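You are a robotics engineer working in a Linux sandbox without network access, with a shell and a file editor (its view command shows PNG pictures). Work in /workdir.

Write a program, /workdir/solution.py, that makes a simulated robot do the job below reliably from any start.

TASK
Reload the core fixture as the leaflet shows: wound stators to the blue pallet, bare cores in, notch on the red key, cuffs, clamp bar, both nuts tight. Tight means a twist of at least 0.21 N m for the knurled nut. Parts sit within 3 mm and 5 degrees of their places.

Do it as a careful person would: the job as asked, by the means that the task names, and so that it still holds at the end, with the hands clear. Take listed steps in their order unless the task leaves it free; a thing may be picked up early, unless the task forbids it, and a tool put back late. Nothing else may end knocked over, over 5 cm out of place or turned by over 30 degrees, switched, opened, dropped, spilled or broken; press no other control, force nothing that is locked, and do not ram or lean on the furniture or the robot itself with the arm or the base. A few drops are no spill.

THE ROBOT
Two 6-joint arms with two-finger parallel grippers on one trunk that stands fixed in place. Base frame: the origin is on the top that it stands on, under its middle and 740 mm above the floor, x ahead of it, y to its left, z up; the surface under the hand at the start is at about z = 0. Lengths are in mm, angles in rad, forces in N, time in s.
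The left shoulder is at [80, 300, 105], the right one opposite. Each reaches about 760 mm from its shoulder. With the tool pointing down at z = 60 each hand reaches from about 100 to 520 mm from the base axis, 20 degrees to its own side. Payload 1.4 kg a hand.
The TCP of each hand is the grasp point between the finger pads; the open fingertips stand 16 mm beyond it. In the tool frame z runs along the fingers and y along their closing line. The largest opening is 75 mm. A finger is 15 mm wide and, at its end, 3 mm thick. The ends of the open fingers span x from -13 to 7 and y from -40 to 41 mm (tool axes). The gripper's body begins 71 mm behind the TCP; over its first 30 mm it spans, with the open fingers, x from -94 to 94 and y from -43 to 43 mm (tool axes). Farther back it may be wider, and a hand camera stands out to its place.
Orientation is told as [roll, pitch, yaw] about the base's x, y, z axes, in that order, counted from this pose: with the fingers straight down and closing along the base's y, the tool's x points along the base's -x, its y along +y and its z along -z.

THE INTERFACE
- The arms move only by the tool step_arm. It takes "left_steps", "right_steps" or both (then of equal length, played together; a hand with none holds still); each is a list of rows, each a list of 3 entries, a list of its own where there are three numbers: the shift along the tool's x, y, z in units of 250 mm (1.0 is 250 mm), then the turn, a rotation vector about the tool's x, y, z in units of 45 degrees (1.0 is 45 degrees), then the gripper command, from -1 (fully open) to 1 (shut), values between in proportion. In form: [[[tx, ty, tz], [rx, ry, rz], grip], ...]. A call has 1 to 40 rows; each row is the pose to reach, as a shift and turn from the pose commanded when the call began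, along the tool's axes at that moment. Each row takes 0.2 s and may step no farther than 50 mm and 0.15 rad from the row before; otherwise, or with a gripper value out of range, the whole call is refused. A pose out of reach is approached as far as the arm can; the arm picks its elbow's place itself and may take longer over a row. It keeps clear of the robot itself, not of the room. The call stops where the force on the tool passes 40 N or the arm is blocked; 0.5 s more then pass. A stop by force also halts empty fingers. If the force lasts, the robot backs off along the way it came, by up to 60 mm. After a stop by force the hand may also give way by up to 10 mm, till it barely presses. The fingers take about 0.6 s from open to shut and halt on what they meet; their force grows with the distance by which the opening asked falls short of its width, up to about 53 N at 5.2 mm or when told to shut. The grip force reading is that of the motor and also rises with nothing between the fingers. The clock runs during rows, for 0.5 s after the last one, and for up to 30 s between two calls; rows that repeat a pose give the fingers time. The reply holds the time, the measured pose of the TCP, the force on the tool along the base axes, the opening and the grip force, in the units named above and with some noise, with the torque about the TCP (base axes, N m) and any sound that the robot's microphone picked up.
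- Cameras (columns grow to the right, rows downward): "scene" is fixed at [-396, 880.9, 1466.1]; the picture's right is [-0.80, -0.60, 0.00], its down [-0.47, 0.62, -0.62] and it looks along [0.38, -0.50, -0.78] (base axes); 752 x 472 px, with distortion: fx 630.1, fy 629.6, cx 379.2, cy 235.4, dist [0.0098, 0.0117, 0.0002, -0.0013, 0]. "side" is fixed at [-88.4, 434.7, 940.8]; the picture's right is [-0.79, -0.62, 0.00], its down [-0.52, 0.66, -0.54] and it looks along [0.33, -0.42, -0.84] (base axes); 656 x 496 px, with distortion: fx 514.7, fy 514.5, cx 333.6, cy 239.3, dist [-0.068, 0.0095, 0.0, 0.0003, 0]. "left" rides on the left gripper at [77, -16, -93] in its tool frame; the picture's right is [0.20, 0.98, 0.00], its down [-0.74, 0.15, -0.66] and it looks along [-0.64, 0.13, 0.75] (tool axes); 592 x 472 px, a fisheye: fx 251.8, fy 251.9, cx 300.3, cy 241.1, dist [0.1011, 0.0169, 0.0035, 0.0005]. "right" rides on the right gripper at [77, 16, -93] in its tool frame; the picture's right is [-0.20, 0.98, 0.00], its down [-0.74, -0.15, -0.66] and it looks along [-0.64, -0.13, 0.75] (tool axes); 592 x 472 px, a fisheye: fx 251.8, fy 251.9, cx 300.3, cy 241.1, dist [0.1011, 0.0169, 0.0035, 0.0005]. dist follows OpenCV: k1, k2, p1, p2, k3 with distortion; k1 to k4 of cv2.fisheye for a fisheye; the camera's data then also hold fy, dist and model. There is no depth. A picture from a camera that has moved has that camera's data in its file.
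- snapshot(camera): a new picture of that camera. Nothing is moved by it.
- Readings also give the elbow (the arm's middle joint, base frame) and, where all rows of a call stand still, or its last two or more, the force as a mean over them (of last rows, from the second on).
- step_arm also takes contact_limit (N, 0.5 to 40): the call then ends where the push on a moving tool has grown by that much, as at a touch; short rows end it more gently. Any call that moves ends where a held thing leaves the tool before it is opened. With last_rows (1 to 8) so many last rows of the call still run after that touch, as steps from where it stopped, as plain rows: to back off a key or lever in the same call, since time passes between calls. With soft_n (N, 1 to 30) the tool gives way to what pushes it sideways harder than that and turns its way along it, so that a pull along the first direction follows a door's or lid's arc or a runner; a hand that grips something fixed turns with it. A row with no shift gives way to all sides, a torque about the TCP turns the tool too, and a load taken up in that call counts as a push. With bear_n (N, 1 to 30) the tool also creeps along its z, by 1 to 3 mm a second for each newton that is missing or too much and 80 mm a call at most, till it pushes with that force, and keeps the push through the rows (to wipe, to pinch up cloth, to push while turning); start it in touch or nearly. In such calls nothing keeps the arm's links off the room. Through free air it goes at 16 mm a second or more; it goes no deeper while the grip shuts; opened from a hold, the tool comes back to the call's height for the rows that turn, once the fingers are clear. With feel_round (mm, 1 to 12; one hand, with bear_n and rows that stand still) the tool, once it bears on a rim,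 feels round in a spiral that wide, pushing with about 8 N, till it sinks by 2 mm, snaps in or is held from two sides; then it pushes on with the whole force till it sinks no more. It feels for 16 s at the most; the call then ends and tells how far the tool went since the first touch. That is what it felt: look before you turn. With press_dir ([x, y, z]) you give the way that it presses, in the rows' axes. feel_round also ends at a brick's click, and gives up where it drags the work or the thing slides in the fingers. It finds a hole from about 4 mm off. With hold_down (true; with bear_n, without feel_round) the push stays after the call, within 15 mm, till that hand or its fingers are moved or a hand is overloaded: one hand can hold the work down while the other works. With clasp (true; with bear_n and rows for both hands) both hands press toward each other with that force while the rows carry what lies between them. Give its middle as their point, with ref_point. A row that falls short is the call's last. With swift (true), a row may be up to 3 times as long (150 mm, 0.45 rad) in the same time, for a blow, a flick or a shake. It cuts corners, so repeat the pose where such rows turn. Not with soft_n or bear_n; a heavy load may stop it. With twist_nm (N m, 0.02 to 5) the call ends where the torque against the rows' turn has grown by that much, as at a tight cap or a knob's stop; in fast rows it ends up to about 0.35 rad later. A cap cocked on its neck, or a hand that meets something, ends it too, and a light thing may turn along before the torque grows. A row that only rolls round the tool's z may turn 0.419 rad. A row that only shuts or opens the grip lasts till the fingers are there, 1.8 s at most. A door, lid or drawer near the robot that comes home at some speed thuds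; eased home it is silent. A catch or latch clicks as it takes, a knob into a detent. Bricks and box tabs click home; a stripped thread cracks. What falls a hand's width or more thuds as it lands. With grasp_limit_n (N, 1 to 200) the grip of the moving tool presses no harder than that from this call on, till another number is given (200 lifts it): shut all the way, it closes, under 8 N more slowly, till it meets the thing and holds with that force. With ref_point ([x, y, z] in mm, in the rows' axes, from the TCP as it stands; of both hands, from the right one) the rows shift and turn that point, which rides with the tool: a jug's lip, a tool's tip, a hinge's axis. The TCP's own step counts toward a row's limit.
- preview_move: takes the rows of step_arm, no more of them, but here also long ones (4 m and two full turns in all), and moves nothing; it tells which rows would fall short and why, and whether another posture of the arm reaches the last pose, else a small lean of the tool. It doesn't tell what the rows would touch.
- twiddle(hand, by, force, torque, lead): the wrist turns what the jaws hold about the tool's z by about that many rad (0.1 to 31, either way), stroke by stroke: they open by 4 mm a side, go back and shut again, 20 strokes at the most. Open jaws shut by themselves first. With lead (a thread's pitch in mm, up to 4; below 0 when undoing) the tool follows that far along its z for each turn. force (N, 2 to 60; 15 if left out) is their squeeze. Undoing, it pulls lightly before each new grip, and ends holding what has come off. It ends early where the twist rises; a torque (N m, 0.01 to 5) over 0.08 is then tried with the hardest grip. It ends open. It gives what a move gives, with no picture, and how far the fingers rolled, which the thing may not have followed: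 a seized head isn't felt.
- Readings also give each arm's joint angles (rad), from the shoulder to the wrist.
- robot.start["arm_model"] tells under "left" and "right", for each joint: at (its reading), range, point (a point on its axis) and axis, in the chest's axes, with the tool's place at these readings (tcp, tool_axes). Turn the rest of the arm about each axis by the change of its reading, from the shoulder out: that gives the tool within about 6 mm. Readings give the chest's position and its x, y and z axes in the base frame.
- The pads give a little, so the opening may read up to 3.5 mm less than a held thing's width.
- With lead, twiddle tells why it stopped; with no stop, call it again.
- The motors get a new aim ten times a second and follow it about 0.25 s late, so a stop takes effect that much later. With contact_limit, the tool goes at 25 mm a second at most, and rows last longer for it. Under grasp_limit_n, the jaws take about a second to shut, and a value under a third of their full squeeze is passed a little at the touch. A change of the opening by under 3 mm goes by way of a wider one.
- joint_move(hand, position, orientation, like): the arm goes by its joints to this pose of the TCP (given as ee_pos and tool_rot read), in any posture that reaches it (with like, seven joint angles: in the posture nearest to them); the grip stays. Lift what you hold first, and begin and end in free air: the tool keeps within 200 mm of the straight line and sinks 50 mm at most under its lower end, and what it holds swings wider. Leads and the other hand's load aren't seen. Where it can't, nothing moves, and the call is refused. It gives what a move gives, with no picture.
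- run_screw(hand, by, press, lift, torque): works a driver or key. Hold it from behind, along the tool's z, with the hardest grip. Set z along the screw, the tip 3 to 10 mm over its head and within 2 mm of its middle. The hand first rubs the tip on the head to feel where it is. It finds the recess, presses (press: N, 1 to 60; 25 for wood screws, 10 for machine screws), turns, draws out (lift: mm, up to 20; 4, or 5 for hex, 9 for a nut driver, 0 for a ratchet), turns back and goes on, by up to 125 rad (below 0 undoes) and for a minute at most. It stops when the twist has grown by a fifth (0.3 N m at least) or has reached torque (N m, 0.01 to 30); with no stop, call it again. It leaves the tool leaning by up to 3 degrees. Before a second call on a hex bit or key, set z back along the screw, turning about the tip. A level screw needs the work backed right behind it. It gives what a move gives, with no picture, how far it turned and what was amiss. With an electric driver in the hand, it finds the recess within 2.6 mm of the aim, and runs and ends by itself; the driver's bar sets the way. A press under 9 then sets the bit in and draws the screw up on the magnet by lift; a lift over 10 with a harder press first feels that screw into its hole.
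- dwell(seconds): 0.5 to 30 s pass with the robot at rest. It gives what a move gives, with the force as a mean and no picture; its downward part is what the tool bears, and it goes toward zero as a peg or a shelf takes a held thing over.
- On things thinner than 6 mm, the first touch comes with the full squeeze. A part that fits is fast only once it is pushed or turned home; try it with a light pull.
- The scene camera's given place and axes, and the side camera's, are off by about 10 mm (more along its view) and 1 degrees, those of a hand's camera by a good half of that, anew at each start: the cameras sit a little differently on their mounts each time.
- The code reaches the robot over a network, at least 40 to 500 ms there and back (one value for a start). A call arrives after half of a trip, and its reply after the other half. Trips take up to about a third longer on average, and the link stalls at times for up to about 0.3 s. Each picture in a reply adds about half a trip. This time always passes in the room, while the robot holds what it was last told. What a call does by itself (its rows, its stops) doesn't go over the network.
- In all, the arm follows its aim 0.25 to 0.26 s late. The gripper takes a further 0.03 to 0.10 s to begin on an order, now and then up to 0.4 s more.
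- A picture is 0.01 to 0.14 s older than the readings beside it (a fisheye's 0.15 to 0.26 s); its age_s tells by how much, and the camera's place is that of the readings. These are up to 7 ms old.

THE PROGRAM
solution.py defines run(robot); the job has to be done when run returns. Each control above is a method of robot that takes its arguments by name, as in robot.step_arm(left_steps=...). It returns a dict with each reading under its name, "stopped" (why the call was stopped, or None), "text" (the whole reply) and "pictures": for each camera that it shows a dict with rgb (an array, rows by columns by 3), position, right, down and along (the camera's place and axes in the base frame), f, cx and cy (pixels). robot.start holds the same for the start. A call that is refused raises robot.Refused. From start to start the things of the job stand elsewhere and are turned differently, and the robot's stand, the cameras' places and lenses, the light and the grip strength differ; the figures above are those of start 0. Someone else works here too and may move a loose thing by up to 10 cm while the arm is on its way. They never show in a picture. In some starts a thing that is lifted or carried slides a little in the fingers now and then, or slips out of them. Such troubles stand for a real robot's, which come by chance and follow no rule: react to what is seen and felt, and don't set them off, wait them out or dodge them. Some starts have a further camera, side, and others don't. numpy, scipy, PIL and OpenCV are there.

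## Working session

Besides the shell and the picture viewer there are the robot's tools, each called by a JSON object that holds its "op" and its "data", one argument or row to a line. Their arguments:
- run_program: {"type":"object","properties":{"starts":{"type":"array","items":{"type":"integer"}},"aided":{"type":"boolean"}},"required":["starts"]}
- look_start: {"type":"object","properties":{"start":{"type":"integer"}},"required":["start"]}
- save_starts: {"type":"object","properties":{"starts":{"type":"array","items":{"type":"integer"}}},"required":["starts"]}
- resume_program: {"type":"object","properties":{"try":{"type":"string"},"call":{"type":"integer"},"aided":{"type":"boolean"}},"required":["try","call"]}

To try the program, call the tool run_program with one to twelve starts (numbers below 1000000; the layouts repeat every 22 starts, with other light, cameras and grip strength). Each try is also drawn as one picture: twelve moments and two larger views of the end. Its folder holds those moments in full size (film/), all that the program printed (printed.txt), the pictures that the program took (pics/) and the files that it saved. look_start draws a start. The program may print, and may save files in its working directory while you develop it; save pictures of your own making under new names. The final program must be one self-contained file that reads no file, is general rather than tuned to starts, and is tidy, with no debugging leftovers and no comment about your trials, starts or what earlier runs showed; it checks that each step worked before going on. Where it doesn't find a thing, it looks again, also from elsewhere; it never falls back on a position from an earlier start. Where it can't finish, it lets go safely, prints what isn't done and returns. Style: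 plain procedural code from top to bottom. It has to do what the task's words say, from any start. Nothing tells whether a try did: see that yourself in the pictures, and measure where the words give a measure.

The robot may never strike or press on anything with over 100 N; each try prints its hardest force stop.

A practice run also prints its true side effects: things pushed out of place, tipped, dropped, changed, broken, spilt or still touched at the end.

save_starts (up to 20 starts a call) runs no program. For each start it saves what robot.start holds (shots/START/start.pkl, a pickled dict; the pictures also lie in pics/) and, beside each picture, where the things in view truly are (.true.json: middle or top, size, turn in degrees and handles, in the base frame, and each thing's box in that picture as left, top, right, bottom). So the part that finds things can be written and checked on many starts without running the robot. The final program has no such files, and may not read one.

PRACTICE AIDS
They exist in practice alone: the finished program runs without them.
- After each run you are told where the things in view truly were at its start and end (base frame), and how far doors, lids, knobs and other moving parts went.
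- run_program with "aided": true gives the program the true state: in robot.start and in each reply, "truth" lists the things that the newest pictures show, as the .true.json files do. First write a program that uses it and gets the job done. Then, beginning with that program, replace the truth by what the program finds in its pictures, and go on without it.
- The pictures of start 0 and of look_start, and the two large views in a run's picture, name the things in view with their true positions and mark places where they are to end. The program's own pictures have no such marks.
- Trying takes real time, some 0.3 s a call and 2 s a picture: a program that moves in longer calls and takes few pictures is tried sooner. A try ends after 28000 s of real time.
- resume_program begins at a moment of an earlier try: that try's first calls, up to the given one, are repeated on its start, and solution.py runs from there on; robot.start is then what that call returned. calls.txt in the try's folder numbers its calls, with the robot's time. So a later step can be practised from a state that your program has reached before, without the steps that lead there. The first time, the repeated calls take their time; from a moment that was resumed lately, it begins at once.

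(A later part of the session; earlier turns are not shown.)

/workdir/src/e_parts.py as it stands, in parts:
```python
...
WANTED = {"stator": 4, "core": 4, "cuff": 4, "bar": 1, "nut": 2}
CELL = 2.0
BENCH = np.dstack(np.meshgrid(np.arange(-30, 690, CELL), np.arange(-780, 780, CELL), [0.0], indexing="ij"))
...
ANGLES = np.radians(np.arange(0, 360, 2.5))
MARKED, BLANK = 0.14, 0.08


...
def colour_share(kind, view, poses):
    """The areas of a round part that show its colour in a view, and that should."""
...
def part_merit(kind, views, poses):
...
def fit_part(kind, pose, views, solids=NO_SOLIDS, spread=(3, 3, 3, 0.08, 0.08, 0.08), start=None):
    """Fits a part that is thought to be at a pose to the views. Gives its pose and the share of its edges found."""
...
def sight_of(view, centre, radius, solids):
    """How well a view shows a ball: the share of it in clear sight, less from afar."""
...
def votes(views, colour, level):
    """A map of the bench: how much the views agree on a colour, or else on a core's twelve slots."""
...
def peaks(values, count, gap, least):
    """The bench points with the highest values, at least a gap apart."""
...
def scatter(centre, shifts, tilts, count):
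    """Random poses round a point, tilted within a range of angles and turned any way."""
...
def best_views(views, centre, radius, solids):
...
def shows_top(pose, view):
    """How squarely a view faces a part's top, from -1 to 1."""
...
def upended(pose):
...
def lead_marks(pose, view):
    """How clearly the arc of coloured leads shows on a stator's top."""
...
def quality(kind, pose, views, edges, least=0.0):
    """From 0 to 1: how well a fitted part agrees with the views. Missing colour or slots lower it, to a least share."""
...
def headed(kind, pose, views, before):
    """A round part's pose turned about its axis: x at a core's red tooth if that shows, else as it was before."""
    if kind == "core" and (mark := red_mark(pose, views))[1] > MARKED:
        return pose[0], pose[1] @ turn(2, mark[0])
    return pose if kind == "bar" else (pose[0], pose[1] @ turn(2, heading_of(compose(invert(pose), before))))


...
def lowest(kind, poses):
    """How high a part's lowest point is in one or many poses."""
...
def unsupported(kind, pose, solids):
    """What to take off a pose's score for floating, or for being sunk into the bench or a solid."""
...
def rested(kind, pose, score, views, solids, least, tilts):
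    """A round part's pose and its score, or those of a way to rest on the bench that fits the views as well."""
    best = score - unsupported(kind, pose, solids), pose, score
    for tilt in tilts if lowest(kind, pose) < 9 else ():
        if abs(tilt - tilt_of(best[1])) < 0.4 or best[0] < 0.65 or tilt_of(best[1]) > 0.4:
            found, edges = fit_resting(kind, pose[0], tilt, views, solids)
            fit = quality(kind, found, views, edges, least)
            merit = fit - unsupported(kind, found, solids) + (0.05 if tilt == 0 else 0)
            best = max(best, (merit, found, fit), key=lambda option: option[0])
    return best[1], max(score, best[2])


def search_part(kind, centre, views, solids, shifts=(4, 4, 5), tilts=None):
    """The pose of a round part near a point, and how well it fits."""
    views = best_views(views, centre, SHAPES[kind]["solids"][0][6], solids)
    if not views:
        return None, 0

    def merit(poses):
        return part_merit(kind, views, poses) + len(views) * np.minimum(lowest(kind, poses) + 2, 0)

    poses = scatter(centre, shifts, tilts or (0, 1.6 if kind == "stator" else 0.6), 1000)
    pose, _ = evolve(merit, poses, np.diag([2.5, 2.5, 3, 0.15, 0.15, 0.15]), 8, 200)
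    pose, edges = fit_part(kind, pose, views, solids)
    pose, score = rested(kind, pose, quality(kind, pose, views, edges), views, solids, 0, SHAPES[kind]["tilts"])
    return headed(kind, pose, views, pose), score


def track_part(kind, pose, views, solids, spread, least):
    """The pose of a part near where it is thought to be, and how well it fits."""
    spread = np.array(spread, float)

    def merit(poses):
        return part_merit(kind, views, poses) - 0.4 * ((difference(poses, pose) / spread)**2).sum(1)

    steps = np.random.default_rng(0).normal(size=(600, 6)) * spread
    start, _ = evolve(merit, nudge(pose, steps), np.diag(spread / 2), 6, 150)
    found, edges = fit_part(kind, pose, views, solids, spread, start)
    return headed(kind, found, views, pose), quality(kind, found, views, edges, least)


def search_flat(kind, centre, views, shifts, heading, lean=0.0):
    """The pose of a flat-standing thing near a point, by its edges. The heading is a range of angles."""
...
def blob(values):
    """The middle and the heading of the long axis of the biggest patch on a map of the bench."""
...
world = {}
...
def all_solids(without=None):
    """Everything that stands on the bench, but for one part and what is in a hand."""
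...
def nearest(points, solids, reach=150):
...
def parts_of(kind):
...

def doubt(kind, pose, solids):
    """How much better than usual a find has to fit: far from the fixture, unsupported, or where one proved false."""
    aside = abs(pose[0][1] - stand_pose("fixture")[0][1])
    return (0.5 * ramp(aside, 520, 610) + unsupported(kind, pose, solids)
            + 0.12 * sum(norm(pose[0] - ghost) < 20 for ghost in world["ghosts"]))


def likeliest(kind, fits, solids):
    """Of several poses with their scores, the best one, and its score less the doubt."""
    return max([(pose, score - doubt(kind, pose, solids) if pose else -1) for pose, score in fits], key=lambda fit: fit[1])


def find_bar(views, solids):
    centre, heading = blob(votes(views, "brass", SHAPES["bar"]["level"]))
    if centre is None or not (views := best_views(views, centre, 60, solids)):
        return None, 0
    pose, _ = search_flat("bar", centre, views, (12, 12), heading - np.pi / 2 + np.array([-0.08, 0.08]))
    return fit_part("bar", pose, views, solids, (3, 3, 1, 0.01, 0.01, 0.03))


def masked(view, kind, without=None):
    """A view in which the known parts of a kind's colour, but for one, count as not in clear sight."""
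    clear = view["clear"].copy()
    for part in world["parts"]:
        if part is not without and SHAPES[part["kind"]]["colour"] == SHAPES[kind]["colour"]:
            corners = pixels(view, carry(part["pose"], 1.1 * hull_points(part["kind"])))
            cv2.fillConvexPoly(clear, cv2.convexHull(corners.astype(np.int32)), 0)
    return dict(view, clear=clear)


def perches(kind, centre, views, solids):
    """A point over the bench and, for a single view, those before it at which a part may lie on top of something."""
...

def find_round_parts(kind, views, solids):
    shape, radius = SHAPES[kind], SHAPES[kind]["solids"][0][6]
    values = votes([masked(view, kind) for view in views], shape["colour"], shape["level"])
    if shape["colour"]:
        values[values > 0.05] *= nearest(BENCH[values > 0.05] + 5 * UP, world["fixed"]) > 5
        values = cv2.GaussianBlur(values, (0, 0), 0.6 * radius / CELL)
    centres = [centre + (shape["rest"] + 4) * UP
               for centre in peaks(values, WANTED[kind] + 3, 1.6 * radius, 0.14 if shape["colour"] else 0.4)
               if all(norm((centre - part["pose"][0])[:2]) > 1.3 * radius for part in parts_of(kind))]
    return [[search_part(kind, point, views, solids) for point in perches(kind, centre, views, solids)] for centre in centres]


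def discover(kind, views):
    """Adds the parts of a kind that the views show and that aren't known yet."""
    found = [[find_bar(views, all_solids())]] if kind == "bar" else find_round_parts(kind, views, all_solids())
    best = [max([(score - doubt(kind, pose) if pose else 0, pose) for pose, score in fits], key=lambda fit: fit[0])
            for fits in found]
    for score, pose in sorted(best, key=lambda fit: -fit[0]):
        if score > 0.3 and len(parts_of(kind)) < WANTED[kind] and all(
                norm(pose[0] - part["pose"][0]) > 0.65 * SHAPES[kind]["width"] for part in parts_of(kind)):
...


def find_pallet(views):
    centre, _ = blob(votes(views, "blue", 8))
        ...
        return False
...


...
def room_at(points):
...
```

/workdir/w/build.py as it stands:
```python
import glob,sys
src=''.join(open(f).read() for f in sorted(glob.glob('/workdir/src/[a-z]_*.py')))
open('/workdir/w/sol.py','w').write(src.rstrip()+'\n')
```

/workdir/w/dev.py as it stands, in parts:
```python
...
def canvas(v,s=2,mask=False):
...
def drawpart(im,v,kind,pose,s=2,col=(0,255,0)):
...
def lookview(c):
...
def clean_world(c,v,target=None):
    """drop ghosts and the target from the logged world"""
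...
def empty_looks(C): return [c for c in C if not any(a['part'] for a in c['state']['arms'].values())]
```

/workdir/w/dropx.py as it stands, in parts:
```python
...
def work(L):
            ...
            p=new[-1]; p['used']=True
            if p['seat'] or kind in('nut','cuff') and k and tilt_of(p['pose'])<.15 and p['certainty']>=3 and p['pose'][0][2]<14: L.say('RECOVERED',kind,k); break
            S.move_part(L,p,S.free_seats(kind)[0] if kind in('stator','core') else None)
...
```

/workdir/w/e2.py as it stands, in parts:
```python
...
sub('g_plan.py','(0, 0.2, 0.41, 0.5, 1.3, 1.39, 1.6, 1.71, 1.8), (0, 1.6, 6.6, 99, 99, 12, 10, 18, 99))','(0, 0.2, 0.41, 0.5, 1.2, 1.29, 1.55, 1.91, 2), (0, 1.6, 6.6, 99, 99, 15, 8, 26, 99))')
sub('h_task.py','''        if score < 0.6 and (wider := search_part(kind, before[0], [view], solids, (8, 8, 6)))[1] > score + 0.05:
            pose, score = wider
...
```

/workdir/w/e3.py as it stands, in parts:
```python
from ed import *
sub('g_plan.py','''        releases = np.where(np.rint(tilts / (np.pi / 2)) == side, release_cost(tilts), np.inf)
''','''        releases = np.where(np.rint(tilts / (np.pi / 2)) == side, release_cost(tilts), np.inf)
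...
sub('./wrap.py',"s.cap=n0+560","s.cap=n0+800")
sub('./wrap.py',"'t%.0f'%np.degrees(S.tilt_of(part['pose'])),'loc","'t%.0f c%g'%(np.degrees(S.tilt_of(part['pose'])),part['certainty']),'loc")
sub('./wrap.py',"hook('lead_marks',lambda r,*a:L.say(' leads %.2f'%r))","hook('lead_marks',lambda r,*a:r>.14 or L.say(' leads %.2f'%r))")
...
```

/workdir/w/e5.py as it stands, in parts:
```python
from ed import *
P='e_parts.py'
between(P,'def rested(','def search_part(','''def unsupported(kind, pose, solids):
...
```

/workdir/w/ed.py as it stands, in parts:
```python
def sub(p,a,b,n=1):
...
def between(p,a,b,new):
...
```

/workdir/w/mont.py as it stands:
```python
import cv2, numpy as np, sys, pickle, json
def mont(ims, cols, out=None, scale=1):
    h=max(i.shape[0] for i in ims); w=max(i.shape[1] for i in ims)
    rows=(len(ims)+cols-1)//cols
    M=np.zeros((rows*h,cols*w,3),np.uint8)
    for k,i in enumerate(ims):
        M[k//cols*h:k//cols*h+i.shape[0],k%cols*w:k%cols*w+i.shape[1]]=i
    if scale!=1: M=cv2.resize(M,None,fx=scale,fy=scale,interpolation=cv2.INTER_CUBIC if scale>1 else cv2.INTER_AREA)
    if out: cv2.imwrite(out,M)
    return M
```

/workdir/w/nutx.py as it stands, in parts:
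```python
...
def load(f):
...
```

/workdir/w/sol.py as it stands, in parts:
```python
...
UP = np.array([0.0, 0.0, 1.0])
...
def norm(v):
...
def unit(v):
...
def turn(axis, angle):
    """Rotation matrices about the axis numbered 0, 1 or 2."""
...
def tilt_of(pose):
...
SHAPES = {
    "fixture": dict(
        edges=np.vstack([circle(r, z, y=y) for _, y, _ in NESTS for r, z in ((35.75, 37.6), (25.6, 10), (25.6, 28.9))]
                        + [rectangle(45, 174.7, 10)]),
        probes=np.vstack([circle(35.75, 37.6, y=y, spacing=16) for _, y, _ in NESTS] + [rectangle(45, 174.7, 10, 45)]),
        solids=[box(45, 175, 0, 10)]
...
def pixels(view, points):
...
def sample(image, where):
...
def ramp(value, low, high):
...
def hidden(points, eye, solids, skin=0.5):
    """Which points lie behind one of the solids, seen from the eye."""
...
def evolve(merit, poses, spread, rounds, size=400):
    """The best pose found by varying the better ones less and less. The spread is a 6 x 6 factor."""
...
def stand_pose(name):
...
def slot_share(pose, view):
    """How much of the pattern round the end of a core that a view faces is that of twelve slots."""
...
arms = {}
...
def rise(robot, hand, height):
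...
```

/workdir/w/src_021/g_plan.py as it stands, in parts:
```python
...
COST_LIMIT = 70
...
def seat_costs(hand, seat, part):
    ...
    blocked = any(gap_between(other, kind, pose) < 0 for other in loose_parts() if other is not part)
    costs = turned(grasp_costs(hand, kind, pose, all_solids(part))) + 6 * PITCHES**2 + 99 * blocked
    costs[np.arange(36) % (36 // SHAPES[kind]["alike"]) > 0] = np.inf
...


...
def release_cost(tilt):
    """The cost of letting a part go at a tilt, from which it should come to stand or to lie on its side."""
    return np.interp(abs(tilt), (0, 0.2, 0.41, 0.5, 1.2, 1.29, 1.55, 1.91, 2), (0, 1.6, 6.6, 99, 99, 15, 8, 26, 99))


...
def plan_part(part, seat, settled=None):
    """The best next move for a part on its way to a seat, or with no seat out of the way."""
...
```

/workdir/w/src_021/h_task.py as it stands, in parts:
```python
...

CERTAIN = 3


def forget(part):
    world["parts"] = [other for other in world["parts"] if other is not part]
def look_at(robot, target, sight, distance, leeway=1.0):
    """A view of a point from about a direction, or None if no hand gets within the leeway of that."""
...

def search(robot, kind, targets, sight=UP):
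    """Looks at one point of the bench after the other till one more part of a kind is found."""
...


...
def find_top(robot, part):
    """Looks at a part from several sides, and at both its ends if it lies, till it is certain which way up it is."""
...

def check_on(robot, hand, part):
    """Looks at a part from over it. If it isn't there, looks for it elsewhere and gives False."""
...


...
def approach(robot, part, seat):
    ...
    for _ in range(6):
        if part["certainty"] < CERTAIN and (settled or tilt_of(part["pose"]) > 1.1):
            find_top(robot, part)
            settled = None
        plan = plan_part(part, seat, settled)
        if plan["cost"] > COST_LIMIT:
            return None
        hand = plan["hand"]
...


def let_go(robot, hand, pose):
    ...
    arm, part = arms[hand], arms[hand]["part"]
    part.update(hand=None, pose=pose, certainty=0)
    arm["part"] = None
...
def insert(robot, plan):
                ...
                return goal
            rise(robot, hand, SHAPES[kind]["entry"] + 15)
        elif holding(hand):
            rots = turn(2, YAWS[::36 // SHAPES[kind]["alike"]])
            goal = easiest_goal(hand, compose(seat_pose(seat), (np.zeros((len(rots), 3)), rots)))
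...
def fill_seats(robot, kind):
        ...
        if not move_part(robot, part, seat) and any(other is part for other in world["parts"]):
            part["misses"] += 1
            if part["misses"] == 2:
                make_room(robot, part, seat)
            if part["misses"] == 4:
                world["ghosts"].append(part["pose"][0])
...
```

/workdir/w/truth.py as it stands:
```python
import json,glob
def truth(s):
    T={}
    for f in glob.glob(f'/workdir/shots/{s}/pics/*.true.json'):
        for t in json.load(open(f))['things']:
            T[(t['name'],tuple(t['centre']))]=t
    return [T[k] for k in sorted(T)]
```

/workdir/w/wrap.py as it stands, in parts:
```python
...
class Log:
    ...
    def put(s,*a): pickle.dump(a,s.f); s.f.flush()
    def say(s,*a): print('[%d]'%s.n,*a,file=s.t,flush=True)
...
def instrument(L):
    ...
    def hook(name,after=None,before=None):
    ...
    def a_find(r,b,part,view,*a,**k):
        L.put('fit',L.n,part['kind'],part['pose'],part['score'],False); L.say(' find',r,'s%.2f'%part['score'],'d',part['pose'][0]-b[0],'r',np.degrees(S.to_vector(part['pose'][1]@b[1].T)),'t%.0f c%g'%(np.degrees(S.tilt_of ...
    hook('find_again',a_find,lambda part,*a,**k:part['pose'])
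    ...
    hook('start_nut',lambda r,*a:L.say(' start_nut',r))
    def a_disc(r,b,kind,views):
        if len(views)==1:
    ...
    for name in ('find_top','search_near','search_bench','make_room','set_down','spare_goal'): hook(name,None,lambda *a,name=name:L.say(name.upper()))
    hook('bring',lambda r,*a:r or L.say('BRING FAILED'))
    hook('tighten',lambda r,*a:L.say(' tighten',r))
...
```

```bash
cd /workdir/w; cat > e6.py <<'E'
from ed import *
P='e_parts.py'
sub(P,'MARKED, BLANK = 0.14, 0.08\n','')
sub(P,'[1] > MARKED:','[1] > 0.14:')
between(P,'def search_part(','def track_part(','''def search_part(kind, centre, views, solids, shifts=(4, 4, 5), tilts=None):
    """The pose of a round part near a point, and how well it fits. A range of tilts may be given."""
    shape = SHAPES[kind]
    views = best_views(views, centre, shape["solids"][0][6], solids)
    if not views:
        return None, 0

    def merit(poses):
        return part_merit(kind, views, poses) + len(views) * np.minimum(lowest(kind, poses) + 2, 0)

    poses = scatter(centre, shifts, tilts or (0, 1.6 if kind == "stator" else 0.6), 1000)
    pose, _ = evolve(merit, poses, np.diag([2.5, 2.5, 3, 0.15, 0.15, 0.15]), 8, 200)
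    pose, edges = fit_part(kind, pose, views, solids)
    pose, score = rested(kind, pose, quality(kind, pose, views, edges), views, solids, 0, tilts or (0, np.pi))
    return headed(kind, pose, views, pose), score


''')
sub(P,'''    """A round part's pose and its score, or those of a way to rest on the bench that fits the views as well."""
    best = score - unsupported(kind, pose, solids), pose, score
    for tilt in tilts if lowest(kind, pose) < 9 else ():
        if abs(tilt - tilt_of(best[1])) < 0.4 or best[0] < 0.65 or tilt_of(best[1]) > 0.4:
''','''    """A round part's pose and score, or those of a way to rest on the bench, within some tilts, that fits as well."""
    best = score - unsupported(kind, pose, solids), pose, score
    for tilt in SHAPES[kind]["tilts"] if lowest(kind, pose) < 9 else ():
        if tilts[0] <= tilt <= tilts[1] and (abs(tilt - tilt_of(best[1])) < 0.4 or best[0] < 0.65 or tilt_of(best[1]) > 0.4):
''')
between(P,'def doubt(','def find_bar(','''def likeliest(kind, fits, solids):
    """Of several poses with their scores the best one, the score being less where nothing bears the part."""
    return max([(pose, score - unsupported(kind, pose, solids) if pose else -1) for pose, score in fits],
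               key=lambda fit: fit[1])


def doubt(pose):
    """How much better than usual a find has to fit: far from the fixture, or where one proved false."""
    aside = abs(pose[0][1] - stand_pose("fixture")[0][1])
    return 0.5 * ramp(aside, 520, 610) + 0.15 * sum(norm(pose[0] - ghost) < 20 for ghost in world["ghosts"])


''')
between(P,'def find_bar(','def masked(','''def find_bar(views, solids, height):
    """The bar's pose if it lies level at a height, and how well it fits."""
    centre, heading = blob(votes(views, "brass", height + SHAPES["bar"]["level"]))
    if centre is None or not (views := best_views(views, centre + height * UP, 60, solids)):
        return None, 0
    pose, _ = search_flat("bar", centre + height * UP, views, (12, 12), heading - np.pi / 2 + np.array([-0.08, 0.08]))
    return fit_part("bar", pose, views, solids, (3, 3, 1 + height / 10, 0.01, 0.01 + height / 800, 0.03))


''')
between(P,'def find_round_parts(','def find_pallet(','''def newcomers(view, solids):
    """Points of the bench that should be bare and at which a view shows edges."""
    points = BENCH + 25 * UP
    spots = pixels(view, points)
    energy = sample(norm(view["flow"].astype(np.float32)) * view["clear"], spots) * (norm(points - view["pose"][0]) < 420)
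    points = np.reshape(peaks(cv2.GaussianBlur(energy, (0, 0), 16 / CELL), 40, 45, 90), (-1, 3)) + 25 * UP
    bare = (room_at(points) > 12) & (nearest(points, solids) > 25) & ~hidden(points, view["pose"][0], solids)
    return list(points[bare][:3])


def find_round_parts(kind, views, solids):
    """For each place where a part may be: the poses that fit there, with their scores."""
    shape, radius = SHAPES[kind], SHAPES[kind]["solids"][0][6]
    values = votes([masked(view, kind) for view in views], shape["colour"], shape["level"])
    if shape["colour"]:
        values[values > 0.05] *= nearest(BENCH[values > 0.05] + 5 * UP, world["fixed"]) > 5
        values = cv2.GaussianBlur(values, (0, 0), 0.6 * radius / CELL)
    centres = [centre + (shape["rest"] + 4) * UP
               for centre in peaks(values, WANTED[kind] + 3, 1.6 * radius, 0.14 if shape["colour"] else 0.4)
               if all(norm((centre - part["pose"][0])[:2]) > 1.3 * radius for part in parts_of(kind))]
    found = [[search_part(kind, point, views, solids) for point in perches(kind, centre, views, solids)] for centre in centres]
    if kind == "core" and len(views) == 1:
        found += [[search_part(kind, point, views, solids, (8, 8, 4), (0.6, 2.3))] for point in newcomers(views[0], solids)]
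    return found


def discover(kind, views):
    """Adds the parts of a kind that the views show and that aren't known yet, the likeliest first. Yields each."""
    solids = all_solids()
    if kind == "bar":
        found = [[find_bar(views, solids, height) for height in (0, 38, 72)]]
    else:
        found = find_round_parts(kind, views, solids)
    best = [(pose, score - doubt(pose)) for pose, score in (likeliest(kind, fits, solids) for fits in found) if pose]
    for pose, score in sorted(best, key=lambda fit: -fit[1]):
        if score > 0.3 and len(parts_of(kind)) < WANTED[kind] and all(
                norm(pose[0] - part["pose"][0]) > 0.65 * SHAPES[kind]["width"] for part in parts_of(kind)):
            world["parts"].append(dict(kind=kind, pose=pose, score=score, seat=None, hand=None, misses=0, inspected=False,
                                       faulty=False))
            yield world["parts"][-1]


''')
sub(P,'''        discover(kind, views)
    map_clutter''','''        list(discover(kind, views))
    map_clutter''')
P='h_task.py'
sub(P,'CERTAIN = 3\n\n\n','')
between(P,'def search(robot','def check_on(','''def top_up(kind, pose, views):
    """A pose with the part's top as z: a stator's is the end with the leads, a core is alike at both ends."""
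    ends = pose, upended(pose)
    if kind == "stator":
        return max(ends, key=lambda end: max([lead_marks(end, view) for view in views if shows_top(end, view) > 0.45],
                                             default=0.11))
    return min(ends, key=tilt_of) if kind == "core" else pose


def examine(part, views):
    """Sets a part's pose to what fits several views best, whichever way up that is."""
    kind, solids, before = part["kind"], all_solids(part), part["pose"]
    views = [masked(view, kind, part) for view in views]
    fits = [track_part(kind, before, views, solids, (5, 5, 5, 0.03, 0.06, 0.03), 0)]
    if kind != "bar":
        fits += [search_part(kind, before[0], views, solids, (6, 6, 8), tilts) for tilts in ((0, 0.8), (0.8, 2.3), (2.3, np.pi))]
    pose, part["score"] = likeliest(kind, fits, solids)
    if part["score"] > 0.2:
        part["pose"] = headed(kind, top_up(kind, pose, views), views, before)


def inspect(robot, part):
    """Looks at a part from three sides, its ends first, to learn how it lies. If it isn't there, forgets it and gives False."""
    views, tried = [], [-UP]
    while len(views) < 3 and len(tried) < 5 and (len(views) < 2 or part["score"] > 0.12):
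        axis = part["pose"][1][:, 2]
        sights = unit(turn(2, np.arctan2(axis[1], axis[0]) + np.pi * np.array([0, 1, 0.5, 1.5]))[..., 0] + UP)
        tried.append(sights[np.argmin((sights @ np.transpose(tried)).max(1) + [0, 0, 0.3, 0.3])])
        if view := look_at(robot, part["pose"][0], tried[-1], 190, 0.55):
            views.append(view)
            examine(part, views)
    part["inspected"] = True
    if part["score"] < 0.25:
        world["ghosts"].append(part["pose"][0])
        forget(part)
    return part["score"] >= 0.25


def find_new(robot, kind, view):
    """Whether a view shows one more part of a kind that an inspection bears out."""
    return bool(view) and any(inspect(robot, part) for part in discover(kind, [view]))


def search(robot, kind, targets, sight=UP):
    """Looks at one point of the bench after the other till one more part of a kind is found."""
    return any(find_new(robot, kind, look_at(robot, target * [1, 1, 0], sight, 270)) for target in targets)


def search_bench(robot, kind):
    """Searches the whole bench from above, then from either side."""
    middle = stand_pose("fixture")[0] * [0, 1, 0]
    rows = [middle + [x, y, 0] for y in (-380, -130, 130, 380) for x in (190, 430)]
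    return any(search(robot, kind, rows[::order], np.array(sight))
               for order, sight in ((1, [0, 0, 1]), (-1, [-0.2, 0.5, 1]), (1, [-0.2, -0.5, 1])))


def search_near(robot, part, view=None):
    """Gives a part up as not being where it was thought, and looks for it round there."""
    forget(part)
    if not find_new(robot, part["kind"], view):
        search(robot, part["kind"], part["pose"][0] + [[0, 0, 0], [40, 80, 0], [-40, -80, 0]])


def find_again(part, view):
    """Updates a part's pose from a close view, keeping the way it lies. False if the part isn't there."""
    kind, solids, before = part["kind"], all_solids(part), part["pose"]
    spread = (4, 4, 2, 0.015, 0.015, 0.04) if kind == "bar" else (5, 5, 2.5, 0.1, 0.1, 0.1)
    before, tilts = (before[0] - min(0, lowest(kind, before)) * UP, before[1]), (tilt_of(before) - 0.6, tilt_of(before) + 0.6)
    pose, score = track_part(kind, before, [view], solids, spread, 0.6)
    if kind != "bar":
        pose, score = rested(kind, pose, score, [view], solids, 0.6, tilts)
    if kind != "bar" and score < 0.6:
        other, fit = search_part(kind, before[0], [masked(view, kind, part)], solids, (8, 8, 6), tilts)
        pose, score = (other, fit) if other and fit - unsupported(kind, other, solids) > score + 0.05 else (pose, score)
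    part["score"] = score
    if score >= 0.3:
        part["pose"] = headed(kind, pose if pose[1][:, 2] @ before[1][:, 2] > 0 else upended(pose), [view], before)
    return score >= 0.3


''')
sub(P,'''        if part["certainty"] < CERTAIN and (settled or tilt_of(part["pose"]) > 1.1):
            find_top(robot, part)
            settled = None
        plan = plan_part(part, seat, settled)
        if plan["cost"] > COST_LIMIT:
''','''        if not part["inspected"] and (part["misses"] or part["score"] < 0.4 or tilt_of(part["pose"]) > 0.7):
            settled = None
            if not inspect(robot, part):
                search_near(robot, part)
                return None
        plan = plan_part(part, seat, settled)
        if plan["cost"] > COST_LIMIT + 15 * part["misses"]:
''')
sub(P,'certainty=0)','inspected=False)')
sub(P,'''            part["misses"] += 1
''','''            part["misses"] += 1
            for arm in arms.values():
                arm["adrift"] = True
''')
sub(P,'''            rise(robot, hand, SHAPES[kind]["entry"] + 15)
''','''            rise(robot, hand, SHAPES[kind]["entry"] + 15)
            arms[hand]["adrift"] = True
''')
P='g_plan.py'
sub(P,'(0, 1.6, 6.6, 99, 99, 15, 8, 26, 99)','(0, 1.6, 6.6, 200, 200, 15, 8, 26, 200)')
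sub(P,'+ 99 * blocked','+ 200 * blocked')
W='/workdir/w/wrap.py'
sub(W,"t%.0f c%g'%(np.degrees(S.tilt_of(part['pose'])),part['certainty'])","t%.0f'%np.degrees(S.tilt_of(part['pose']))")
between(W,"    def a_disc(","    hook('bring'",'''    disc=S.discover
    def discover(kind,views):
        if len(views)==1: L.say(' discover',kind,'...')
        for p in disc(kind,views):
            if len(views)==1: L.say(' discover',kind,P(p['pose']),'s%.2f'%p['score'],T(kind,p['pose'][0])); L.put('fit',L.n,kind,p['pose'],p['score'],False)
            yield p
    S.discover=discover
    def a_exam(r,b,p,views): L.put('fit',L.n,p['kind'],p['pose'],p['score'],False); L.say('  examine',len(views),P(p['pose']),'s%.2f'%p['score'],T(p['kind'],p['pose'][0]))
    hook('examine',a_exam)
    hook('inspect',lambda r,b,robot,p:L.say('INSPECTED',p['kind'],r))
    hook('lead_marks',lambda r,*a:L.say('   leads %.2f'%r))
    for name in ('search_near','search_bench','make_room','set_down','spare_goal'): hook(name,None,lambda *a,name=name:L.say(name.upper()))
''')
sub('/workdir/w/dropx.py',"p['certainty']>=3","p['inspected']")
E
python e6.py; python build.py; cat > t72.py <<'E'
from dev import *
C=empty_looks(pickle.load(open('looks.pkl','rb'))); n=f=0
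for i,c in enumerate(C):
    T=[t for t in c['truth'] if t['kind']=='core' and 50<t['tilt']<130 and norm(t['c']-c['meta']['pose'][0])<400]
    if not T and i%12: continue
    v=lookview(c); clean_world(c,v,T[0] if T else None)
    if T: world['parts']=[p for p in world['parts'] if p['kind']!='core' or norm(p['pose'][0]-T[0]['c'])>40]
    so=all_solids(); N=newcomers(v,so); F=[search_part('core',p,[v],so,(8,8,4),(.6,2.3)) for p in N]
    if T: print(c['run'][-3:],c['n'],'sight %.2f'%sight_of(v,T[0]['c'],25,so),'d',[int(norm(p-T[0]['c'])) for p in N],['d%d t%d s%.2f'%(norm(p[0]-T[0]['c']),np.degrees(tilt_of(p)),s-unsupported('core',p,so)) for p,s in F if p])
    else: n+=1; f+=len(N); S_=[round(float(s-unsupported('core',p,so)),2) for p,s in F if p and s>.25]; S_ and print('   false',c['run'][-3:],c['n'],S_)
print(n,f)
E
python t72.py
```

```text
   false 250 86 [0.24, 0.41]
   false 250 122 [0.43]
   false 250 152 [0.49]
   false 250 202 [0.23, 0.44]
   false 250 267 [0.36]
   false 251 93 [0.18, -0.02, 0.14]
   false 251 145 [0.44, 0.4, 0.37]
   false 251 206 [0.44]
   false 251 262 [0.39]
   false 251 286 [0.16, 0.23, 0.4]
   false 251 351 [0.15, 0.2, 0.15]
   false 251 413 [0.31, 0.21, 0.36]
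   false 251 442 [0.17, 0.24, 0.03]
   false 251 492 [0.27, 0.17, 0.41]
   false 252 91 [0.23, 0.18, 0.21]
252 121 sight 1.00 d [350, 10, 49] ['d364 t151 s0.21', 'd17 t88 s0.22', 'd57 t72 s0.43']
252 123 sight 1.00 d [9, 406, 35] ['d7 t33 s0.00', 'd421 t151 s0.21', 'd5 t89 s0.11']
252 125 sight 1.00 d [325, 32, 20] ['d332 t151 s0.12', 'd26 t90 s0.09', 'd38 t51 s0.44']
252 129 sight 0.00 d [418, 342, 160] ['d410 t153 s0.15', 'd348 t153 s0.09', 'd160 t139 s-0.07']
252 131 sight 0.67 d [313, 102, 45] ['d317 t158 s0.17', 'd92 t89 s0.00', 'd37 t152 s-0.03']
   false 252 137 [0.28, 0.5, 0.11]
252 180 sight 1.00 d [147, 317, 98] ['d152 t149 s0.21', 'd331 t141 s0.44', 'd93 t27 s0.21']
252 182 sight 1.00 d [97, 42, 157] ['d96 t27 s0.24', 'd53 t138 s0.10', 'd152 t121 s0.20']
252 191 sight 1.00 d [46, 369, 100] ['d56 t138 s0.36', 'd378 t137 s0.46', 'd97 t30 s0.20']
252 194 sight 0.23 d [62, 246, 156] ['d68 t141 s0.43', 'd230 t46 s0.22', 'd133 t51 s0.43']
252 234 sight 0.03 d [440, 161, 138] ['d444 t149 s0.14', 'd153 t27 s0.00', 'd153 t26 s0.00']
252 236 sight 1.00 d [412, 379, 46] ['d410 t158 s0.16', 'd391 t158 s0.16', 'd60 t149 s0.29']
252 238 sight 1.00 d [65, 397, 111] ['d75 t152 s0.26', 'd384 t23 s0.45', 'd110 t49 s0.45']
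252 240 sight 0.01 d [64, 158, 357] ['d64 t145 s0.29', 'd160 t90 s0.00', 'd374 t150 s0.25']
252 242 sight 0.65 d [105, 59, 90] ['d93 t138 s0.25', 'd69 t61 s0.38', 'd87 t22 s0.05']
252 257 sight 0.01 d [44, 143, 198] ['d62 t41 s0.10', 'd158 t89 s0.11', 'd202 t73 s0.27']
252 276 sight 0.00 d [] []
252 279 sight 0.00 d [704, 393, 662] ['d702 t155 s-0.06', 'd404 t41 s0.37', 'd675 t24 s0.21']
252 287 sight 0.00 d [556, 248, 417] ['d556 t156 s0.08', 'd249 t107 s0.19', 'd429 t139 s0.43']
252 297 sight 1.00 d [382, 310, 7] ['d398 t39 s0.19', 'd321 t143 s0.19', 'd13 t89 s0.14']
252 299 sight 1.00 d [294, 318, 279] ['d315 t138 s0.39', 'd299 t28 s0.44', 'd288 t151 s0.25']
252 301 sight 0.69 d [291, 354, 247] ['d288 t71 s0.42', 'd366 t72 s0.15', 'd249 t159 s0.14']
252 312 sight 1.00 d [157, 28, 234] ['d178 t87 s0.16', 'd10 t90 s0.20', 'd235 t37 s0.38']
252 314 sight 0.00 d [312, 401, 476] ['d335 t147 s0.13', 'd414 t125 s0.07', 'd473 t45 s0.43']
252 316 sight 0.00 d [347, 224, 511] ['d339 t147 s0.15', 'd247 t42 s0.41', 'd502 t45 s0.41']
252 333 sight 0.00 d [503, 489, 393] ['d509 t149 s0.19', 'd498 t149 s0.34', 'd407 t37 s0.23']
252 335 sight 0.00 d [486, 397] ['d501 t148 s0.37', 'd411 t35 s0.17']
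252 337 sight 0.00 d [488, 537] ['d492 t93 s0.25', 'd532 t51 s0.44']
252 339 sight 0.00 d [398, 532] ['d414 t35 s0.24', 'd524 t49 s0.43']
252 341 sight 0.00 d [452, 535] ['d460 t47 s0.44', 'd533 t47 s0.45']
   false 252 359 [0.35]
252 381 sight 0.00 d [514, 560] ['d517 t154 s0.18', 'd565 t144 s0.49']
252 383 sight 0.00 d [] []
252 390 sight 0.00 d [] []
252 392 sight 0.00 d [529, 546] ['d509 t24 s0.35', 'd550 t41 s0.27']
252 394 sight 0.00 d [535, 544] ['d535 t154 s0.22', 'd549 t143 s0.17']
252 401 sight 0.00 d [527, 548] ['d536 t153 s0.24', 'd548 t142 s0.17']
252 403 sight 0.00 d [512, 546] ['d516 t156 s0.24', 'd529 t33 s0.47']
252 405 sight 0.00 d [540, 512] ['d544 t151 s0.17', 'd524 t151 s0.29']
252 407 sight 0.00 d [543, 514] ['d563 t152 s0.47', 'd526 t152 s0.20']
252 418 sight 0.00 d [] []
   false 253 60 [0.26, 0.38]
   false 253 119 [0.07]
   false 253 190 [0.32]
   false 253 241 [0.02, 0.23]
   false 253 277 [0.37, 0.38]
   false 253 323 [0.35]
   false 254 175 [0.46, 0.16, 0.13]
   false 254 244 [0.15, 0.2, 0.14]
   false 254 361 [0.34, 0.24, 0.45]
   false 255 63 [0.19, 0.43, 0.42]
   false 255 105 [0.15, 0.25, 0.3]
   false 255 168 [0.12, 0.13]
   false 255 194 [0.17]
   false 255 222 [0.34, 0.27]
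   false 255 256 [0.35, 0.34, 0.22]
   false 255 280 [0.32, 0.42, 0.31]
   false 255 304 [0.33, 0.08, 0.3]
   false 255 328 [0.37, 0.18]
   false 255 352 [0.29, 0.33]
   false 255 385 [0.2, 0.26]
   false 255 434 [0.47]
   false 255 478 [0.12, 0.11]
   false 256 111 [0.28, 0.27]
256 131 sight 0.25 d [166, 206, 17] ['d169 t115 s0.25', 'd215 t140 s0.24', 'd10 t101 s0.17']
256 133 sight 0.94 d [5, 260, 232] ['d1 t89 s0.37', 'd285 t142 s0.40', 'd217 t130 s0.39']
256 135 sight 1.00 d [26, 318, 43] ['d25 t81 s0.17', 'd329 t139 s0.14', 'd41 t76 s0.07']
256 138 sight 0.01 d [422, 137, 57] ['d414 t151 s0.21', 'd132 t145 s0.20', 'd31 t69 s0.00']
256 146 sight 0.40 d [54, 307, 137] ['d55 t151 s0.40', 'd294 t88 s0.00', 'd163 t40 s0.42']
256 148 sight 0.00 d [166, 56, 137] ['d165 t138 s0.29', 'd40 t138 s0.21', 'd155 t41 s0.43']
   false 256 150 [0.15, 0.32]
256 152 sight 0.00 d [615, 572, 530] ['d629 t145 s0.33', 'd580 t145 s0.46', 'd539 t145 s0.40']
256 154 sight 0.00 d [607, 303, 565] ['d622 t146 s0.35', 'd287 t117 s0.19', 'd575 t146 s0.43']
256 171 sight 0.00 d [454] ['d455 t38 s0.45']
   false 256 186 [0.16, 0.18, 0.21]
256 222 sight 0.00 d [511, 469] ['d505 t125 s0.25', 'd467 t60 s0.25']
256 253 sight 0.33 d [46] ['d34 t135 s0.16']
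256 284 sight 1.00 d [344, 387, 306] ['d347 t165 s0.14', 'd374 t12 s0.27', 'd310 t14 s0.38']
256 288 sight 1.00 d [268, 362, 131] ['d261 t160 s0.18', 'd372 t20 s0.45', 'd147 t148 s0.23']
256 290 sight 0.84 d [258, 349, 84] ['d261 t28 s0.14', 'd351 t16 s0.31', 'd106 t152 s0.28']
256 301 sight 0.53 d [193, 150, 181] ['d192 t146 s0.31', 'd159 t146 s0.29', 'd184 t151 s0.19']
256 303 sight 0.00 d [250, 230, 108] ['d243 t25 s0.16', 'd233 t129 s0.06', 'd89 t90 s0.09']
256 305 sight 0.09 d [414, 259, 57] ['d426 t151 s0.22', 'd270 t149 s0.35', 'd38 t92 s0.00']
256 315 sight 0.58 d [] []
256 318 sight 0.00 d [370, 446, 278] ['d372 t152 s0.35', 'd455 t153 s0.51', 'd292 t130 s0.19']
256 320 sight 0.00 d [258] ['d263 t76 s0.35']
256 322 sight 0.00 d [206] ['d204 t46 s0.44']
256 328 sight 0.00 d [] []
256 330 sight 0.00 d [281] ['d290 t151 s0.20']
256 332 sight 0.00 d [321, 260, 97] ['d333 t143 s-0.04', 'd271 t147 s0.01', 'd104 t134 s0.56']
256 334 sight 0.07 d [311, 423, 26] ['d328 t148 s0.12', 'd43 t129 s0.20']
256 336 sight 0.40 d [337, 56, 309] ['d345 t151 s0.17', 'd59 t51 s0.26', 'd327 t149 s0.12']
256 346 sight 0.00 d [] []
256 348 sight 0.00 d [204] ['d205 t135 s0.41']
256 350 sight 0.00 d [351] ['d365 t146 s-0.01']
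256 352 sight 0.00 d [246, 288, 343] ['d264 t149 s0.44', 'd275 t87 s0.12', 'd326 t86 s0.14']
256 354 sight 0.01 d [421] ['d426 t79 s0.39']
256 356 sight 0.40 d [337, 284, 309] ['d326 t151 s0.17', 'd278 t91 s0.06', 'd325 t144 s0.16']
256 358 sight 0.00 d [] []
256 360 sight 0.00 d [] []
256 362 sight 0.00 d [214] ['d217 t47 s0.43']
256 369 sight 0.00 d [453] ['d451 t92 s0.20']
256 371 sight 0.00 d [164, 201, 240] ['d175 t150 s0.15', 'd203 t150 s0.19', 'd254 t150 s0.45']
256 376 sight 0.00 d [446, 280] ['d448 t150 s0.39', 'd285 t89 s0.09']
256 378 sight 0.00 d [426, 304, 414] ['d433 t149 s0.27', 'd320 t147 s-0.00', 'd424 t149 s0.28']
256 380 sight 0.00 d [378, 343, 430] ['d365 t97 s0.38', 'd354 t149 s-0.12', 'd420 t97 s0.36']
256 382 sight 0.00 d [169, 206, 244] ['d181 t151 s0.32', 'd210 t151 s0.29', 'd233 t151 s0.24']
256 384 sight 0.00 d [220, 260, 361] ['d231 t152 s0.23', 'd258 t152 s0.23', 'd383 t28 s0.36']
256 401 sight 0.00 d [263] ['d271 t90 s0.15']
256 403 sight 0.50 d [274, 249, 308] ['d281 t156 s0.15', 'd242 t23 s0.49', 'd321 t89 s-0.16']
256 406 sight 0.00 d [526, 484, 545] ['d534 t146 s0.23', 'd480 t31 s0.14', 'd558 t147 s0.45']
256 409 sight 0.08 d [337, 47, 158] ['d313 t26 s0.24', 'd49 t108 s0.22', 'd168 t52 s0.50']
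256 419 sight 0.10 d [77, 99, 120] ['d90 t159 s0.17', 'd113 t149 s0.45', 'd103 t57 s-0.24']
256 422 sight 0.00 d [382, 346, 438] ['d385 t158 s0.06', 'd321 t89 s0.00', 'd442 t16 s0.19']
256 424 sight 0.00 d [324, 357, 428] ['d329 t158 s0.23', 'd377 t153 s0.19', 'd406 t19 s0.28']
256 435 sight 0.88 d [440, 33, 374] ['d430 t59 s0.44', 'd24 t124 s0.07', 'd390 t59 s0.18']
256 438 sight 0.00 d [83, 383, 156] ['d86 t146 s0.37', 'd393 t137 s-0.20', 'd149 t25 s0.20']
   false 257 69 [0.44]
   false 257 127 [0.35, 0.07, 0.39]
   false 257 189 [0.14, 0.12, 0.38]
   false 257 226 [0.38, 0.23, 0.18]
   false 257 251 [0.49, 0.14, 0.19]
   false 257 294 [0.26]
   false 257 347 [0.23]
57 159
```

```bash
cd /workdir/w; cat > t73.py <<'E'
from dev import *
C=empty_looks(pickle.load(open('looks.pkl','rb'))); ims=[]
for c in C:
    if (int(c['run'][-3:]),c['n']) not in [(250,86),(250,152),(251,145),(252,137),(252,339),(254,175),(255,63),(255,434),(256,318),(257,251)]: continue
    v=lookview(c); clean_world(c,v); so=all_solids(); N=newcomers(v,so); F=[search_part('core',p,[v],so,(8,8,4),(.6,2.3)) for p in N]
    p,s=likeliest('core',F,so); im=canvas(v,2); drawpart(im,v,'core',p,2,(255,0,255)); x,y=np.clip(pixels(v,p[0]),75,[517,397]).astype(int); im=im[(y-75)*2:(y+75)*2,(x-75)*2:(x+75)*2].copy()
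    cv2.putText(im,'%.2f sl%.2f top%.2f z%d'%(s,slot_share(p,v),shows_top(p,v),p[0][2]),(2,14),0,.5,(0,255,255),1); ims.append(im)
mont(ims,5,'a.png')
E
python t73.py
```

```text
(no output)
```

View /workdir/w/a.png

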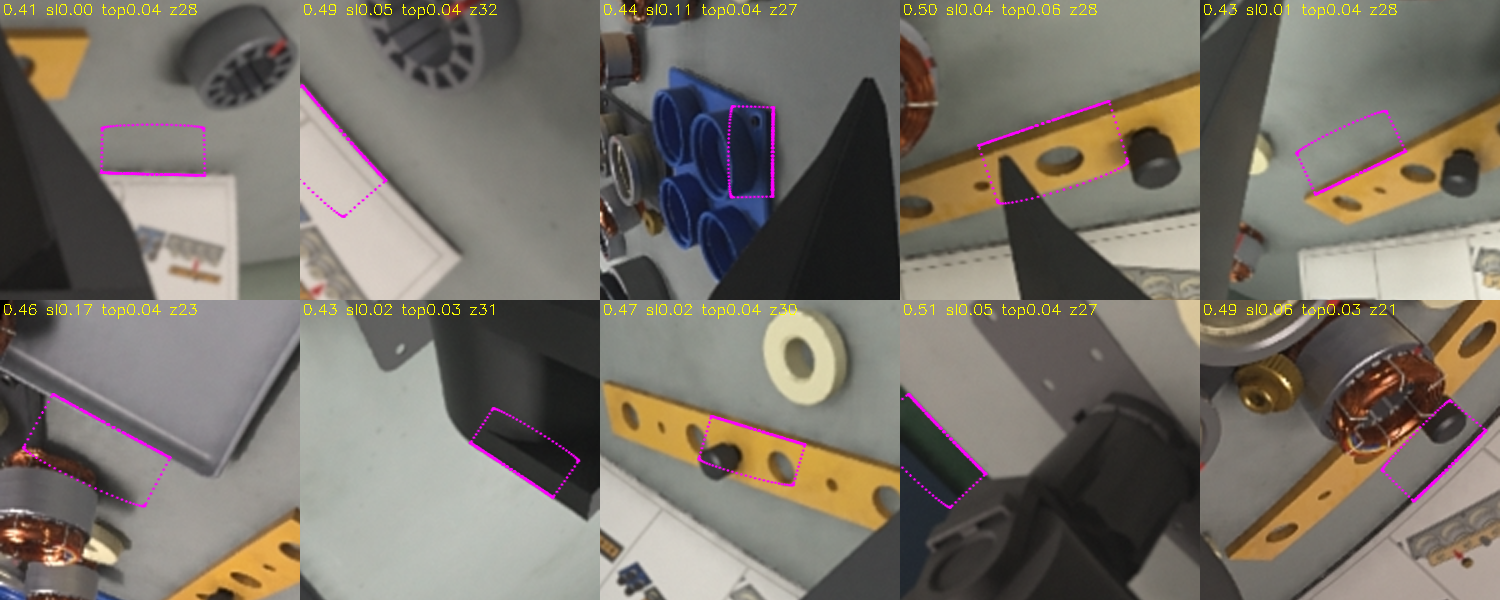

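```bash
cd /workdir/w; cat > e7.py <<'E'
from ed import *
P='e_parts.py'
between(P,'def newcomers(','def find_round_parts(','')
between(P,'    found = [[search_part(kind, point, views, solids) for point in perches','def discover(','''    return [[search_part(kind, point, views, solids) for point in perches(kind, centre, views, solids)] for centre in centres]


''')
between(P,'def quality(','def headed(','''def quality(kind, pose, views, edges, least=0.0):
    """From 0 to 1: how well a fitted part agrees with the views.

    Missing colour or slots lower it, and so does a fit that is seen only edge-on, but not under a least share.
    """
    if kind == "bar":
        return edges
    faced = [view for view in views if abs(shows_top(pose, view)) > 0.2]
    if kind == "core":
        return edges * max([least] + [ramp(slot_share(pose, view), 0.12, 0.4) for view in faced])
    coloured, whole = np.sum([colour_share(kind, view, pose) for view in views], 0)
    return edges * max(least, min(1, coloured / (0.65 * whole + 1e-9)) * (1 if faced else 0.6))


''')
E
python e7.py; python build.py; cat fake.py | head -60; cat t24.py t49.py | head -40; cat t61.py
```

```text
from dev import *
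import wrap, os
class Fake:
    class Refused(Exception): pass
    def __init__(s):
        s.p={h:(np.array([398.,295*SIDE[h],118]),TOOL_DOWN.copy()) for h in HANDS}; s.w={h:75. for h in HANDS}; s.start=s.r(); s.rows=0
    def r(s):
        d=dict(stopped=None,text='',pictures={},clock=0)
        for h in HANDS:
            q=chain_angles(h,s.p[h])-(friction(h,chain_angles(h,s.p[h]))*arms[h]['way']+sag(h,chain_angles(h,s.p[h])) if arms and belief else 0); p=chain(h,q)[0]
            d.update({h+'_ee_pos':p[0].tolist(),h+'_tool_rot':Rotation.from_matrix(p[1]@TOOL_DOWN).as_euler('xyz').tolist(),h+'_gripper_width':s.w[h],h+'_contact_force':[0,0,0],h+'_wrist_torque':[0,0,.6 if getattr(s,'shuts',0)>8 else .07],h+'_grasp_force':0})
        return d
    def step_arm(s,**k):
        for h in HANDS:
            R=k.get(h+'_steps')
            if not R: continue
            assert len(R)<=40; last=(np.zeros(3),np.eye(3)); s.rows+=len(R)
            for t,r,g in R:
                n=(np.array(t)*250,from_vector(np.array(r)*np.pi/4)); assert norm(n[0]-last[0])<50 and norm(to_vector(n[1]@last[1].T))<.15 and abs(g)<=1; last=n
            s.shuts=getattr(s,'shuts',0)+(g==1 and s.w[h]>40) if 'plan' in s.L.__dict__ and s.L.plan['part']['kind']=='nut' and s.w[h]<50 else 0
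            s.p[h]=compose(s.p[h],last); s.w[h]=max((1-g)*37.5,SHAPES[s.L.plan['part']['kind']]['width']-1.5 if 'plan' in s.L.__dict__ and g==1 else 0)
        return s.r()
    def joint_move(s,hand,position,orientation): s.p[hand]=(np.array(position),Rotation.from_euler('xyz',orientation).as_matrix()@TOOL_DOWN); return s.r()
    def twiddle(s,**k): return dict(s.r(),text='twist rose',stopped='twist')
    def snapshot(s,camera): return dict(stopped=None,text='',pictures={camera:PIC})
PIC=[d for d in pickle.load(open('/workdir/runs/007_start112/log.pkl','rb')) if d['kind']=='snap' and d['h']=='right'][2]['pictures']['right']
def fmap(views):
    b,w=pickle.load(open(f'/workdir/w/map{sys.argv[1]}.pkl','rb')); belief.update(b); world.update(w); [p.update(faulty=False,certainty=0) for p in world['parts']]; return True
def floc(view,*a,**k): aim_view(view); view['fit']=(0,0,0); return 0
sol.fit_part=lambda kind,pose,*a,**k:(pose,.9); sol.headed=lambda k,p,*a:p; sol.rested=lambda k,p,s,*a:(p,s); sol.lead_marks=lambda *a:.3; sol.red_mark=lambda *a:(0,.3); sol.quality=lambda *a:.9; sol.map_bench=fmap; sol.localise=floc; sol.track_part=lambda kind,pose,*a,**k:(pose,.9)
_sn=sol.start_nut; sol.start_nut=lambda *a:_sn(*a) or True
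os.makedirs('/tmp/fk',exist_ok=True); os.chdir('/tmp/fk')
if __name__=='__main__':
    F=Fake()
    def work(L): F.L=L; sol.run(L)
    wrap.guarded(F,sol,work); print(F.rows,'rows')
from dev import *
f=sol.find_round_parts; cand={}
def g(kind,*a):
    r=f(kind,*a); cand[kind]=r; return r
sol.find_round_parts=g
for run in sys.argv[1:] or ['007_start%d'%s for s in (112,115,117,118,124,125,126,129)]+['012_start0','012_start21']:
    s=int(run.split('start')[1]); V=surveyviews(run)[:16]; reset_belief(); t0=time.time(); ok=map_bench(V)
    print(s,ok,'%.1fs'%(time.time()-t0),compare(s),flush=True)
    T=[t for t in truth(s%22) if t['name'] in NAMES]; M=align([p['pose'][0] for p in world['parts']],[t['centre'] for t in T]); o=''
    for k,r in cand.items():
        C=carry(M,np.array([t['centre'] for t in T if NAMES[t['name']]==k],float)); r=[(sc-doubt(p[0]),norm(C-p[0]).min()<32,p[0]) for p,sc in r if p]
        fp=max([(a,tuple(c.round().astype(int).tolist())) for a,b,c in r if not b]+[(0,0)]); o+=' %s true %.2f false %.2f %s|'%(k,min([a for a,b,c in r if b]+[9]),fp[0],fp[1] if fp[0]>.25 else '')
    print('    ',o)
    if ok: pickle.dump((belief,world),open(f'map{s}.pkl','wb'))
from dev import *
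f=sol.find_round_parts; cand={}
def g(kind,*a):
    r=f(kind,*a); cand[kind]=r; return r
sol.find_round_parts=g
for run in sys.argv[1:]:
    s=int(run.split('start')[1]); V=surveyviews(run)[:16]; reset_belief(); t0=time.time(); ok=map_bench(V)
    T=[t for t in truth(s%22) if t['name'] in NAMES]; M=align([p['pose'][0] for p in world['parts']],[t['centre'] for t in T]); o=''
    fy=stand_pose('fixture')[0][1]
    for k,r in cand.items():
        C=carry(M,np.array([t['centre'] for t in T if NAMES[t['name']]==k],float))
        for p,sc in r:
            if p and sc>0.22 and (norm(C-p[0]).min()>32 or abs(p[0][1]-fy)>450): o+=' %s %s%s %.2f|'%('TRUE' if norm(C-p[0]).min()<32 else 'false',k,p[0].round().astype(int).tolist(),sc)
    print(s,'fy %.0f'%fy,compare(s),'\n    ',o,flush=True)
# replay find_again on cached cases
from dev import *
C=pickle.load(open(sys.argv[1],'rb')); kinds=sys.argv[2].split(','); import collections
room=np.full(BENCH.shape[:2],99,np.float32); stat=collections.defaultdict(list)
for c in C:
    if c['held'] or c['kind'] not in kinds: continue
    v=caseview(c); world['room']=room; k=c['kind']; t=c['truth']
    P=[p for p in parts_of(k) if not p['hand'] and not p['seat']]
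    if not P: continue
    p=min(P,key=lambda p:norm(p['pose'][0]-c['pose'][0]))
    if norm(p['pose'][0]-c['pose'][0])>25: continue
    p['certainty']=0; t0=time.time(); r=find_again(p,v); dt=time.time()-t0
    near=norm((np.array(t['centre'])-p['pose'][0])[:2])<25; tl=np.degrees(tilt_of(p['pose']))
    stat[k].append((p['score'],dt))
    if (near and (not r or abs(tl-t['tilt'])>6 or p['certainty']<3 or abs(p['pose'][0][2]-t['centre'][2])>3.5)) or (r and not near) or norm(p['pose'][0]-c['pose'][0])>1.5:
        print(c['run'][-3:],c['n'],k,r,'near' if near else 'FAR','s%.2f (was %.2f)'%(p['score'],c['score']),'tilt %.0f true %d'%(tl,t['tilt']),'z %.1f true %d'%(p['pose'][0][2],t['centre'][2]),'cert',p['certainty'],'moved %.1f'%norm(p['pose'][0]-c['pose'][0]))
for k,s in stat.items(): print(k,len(s),np.percentile(s,[5,50,95],axis=0).T.round(2).tolist())
```

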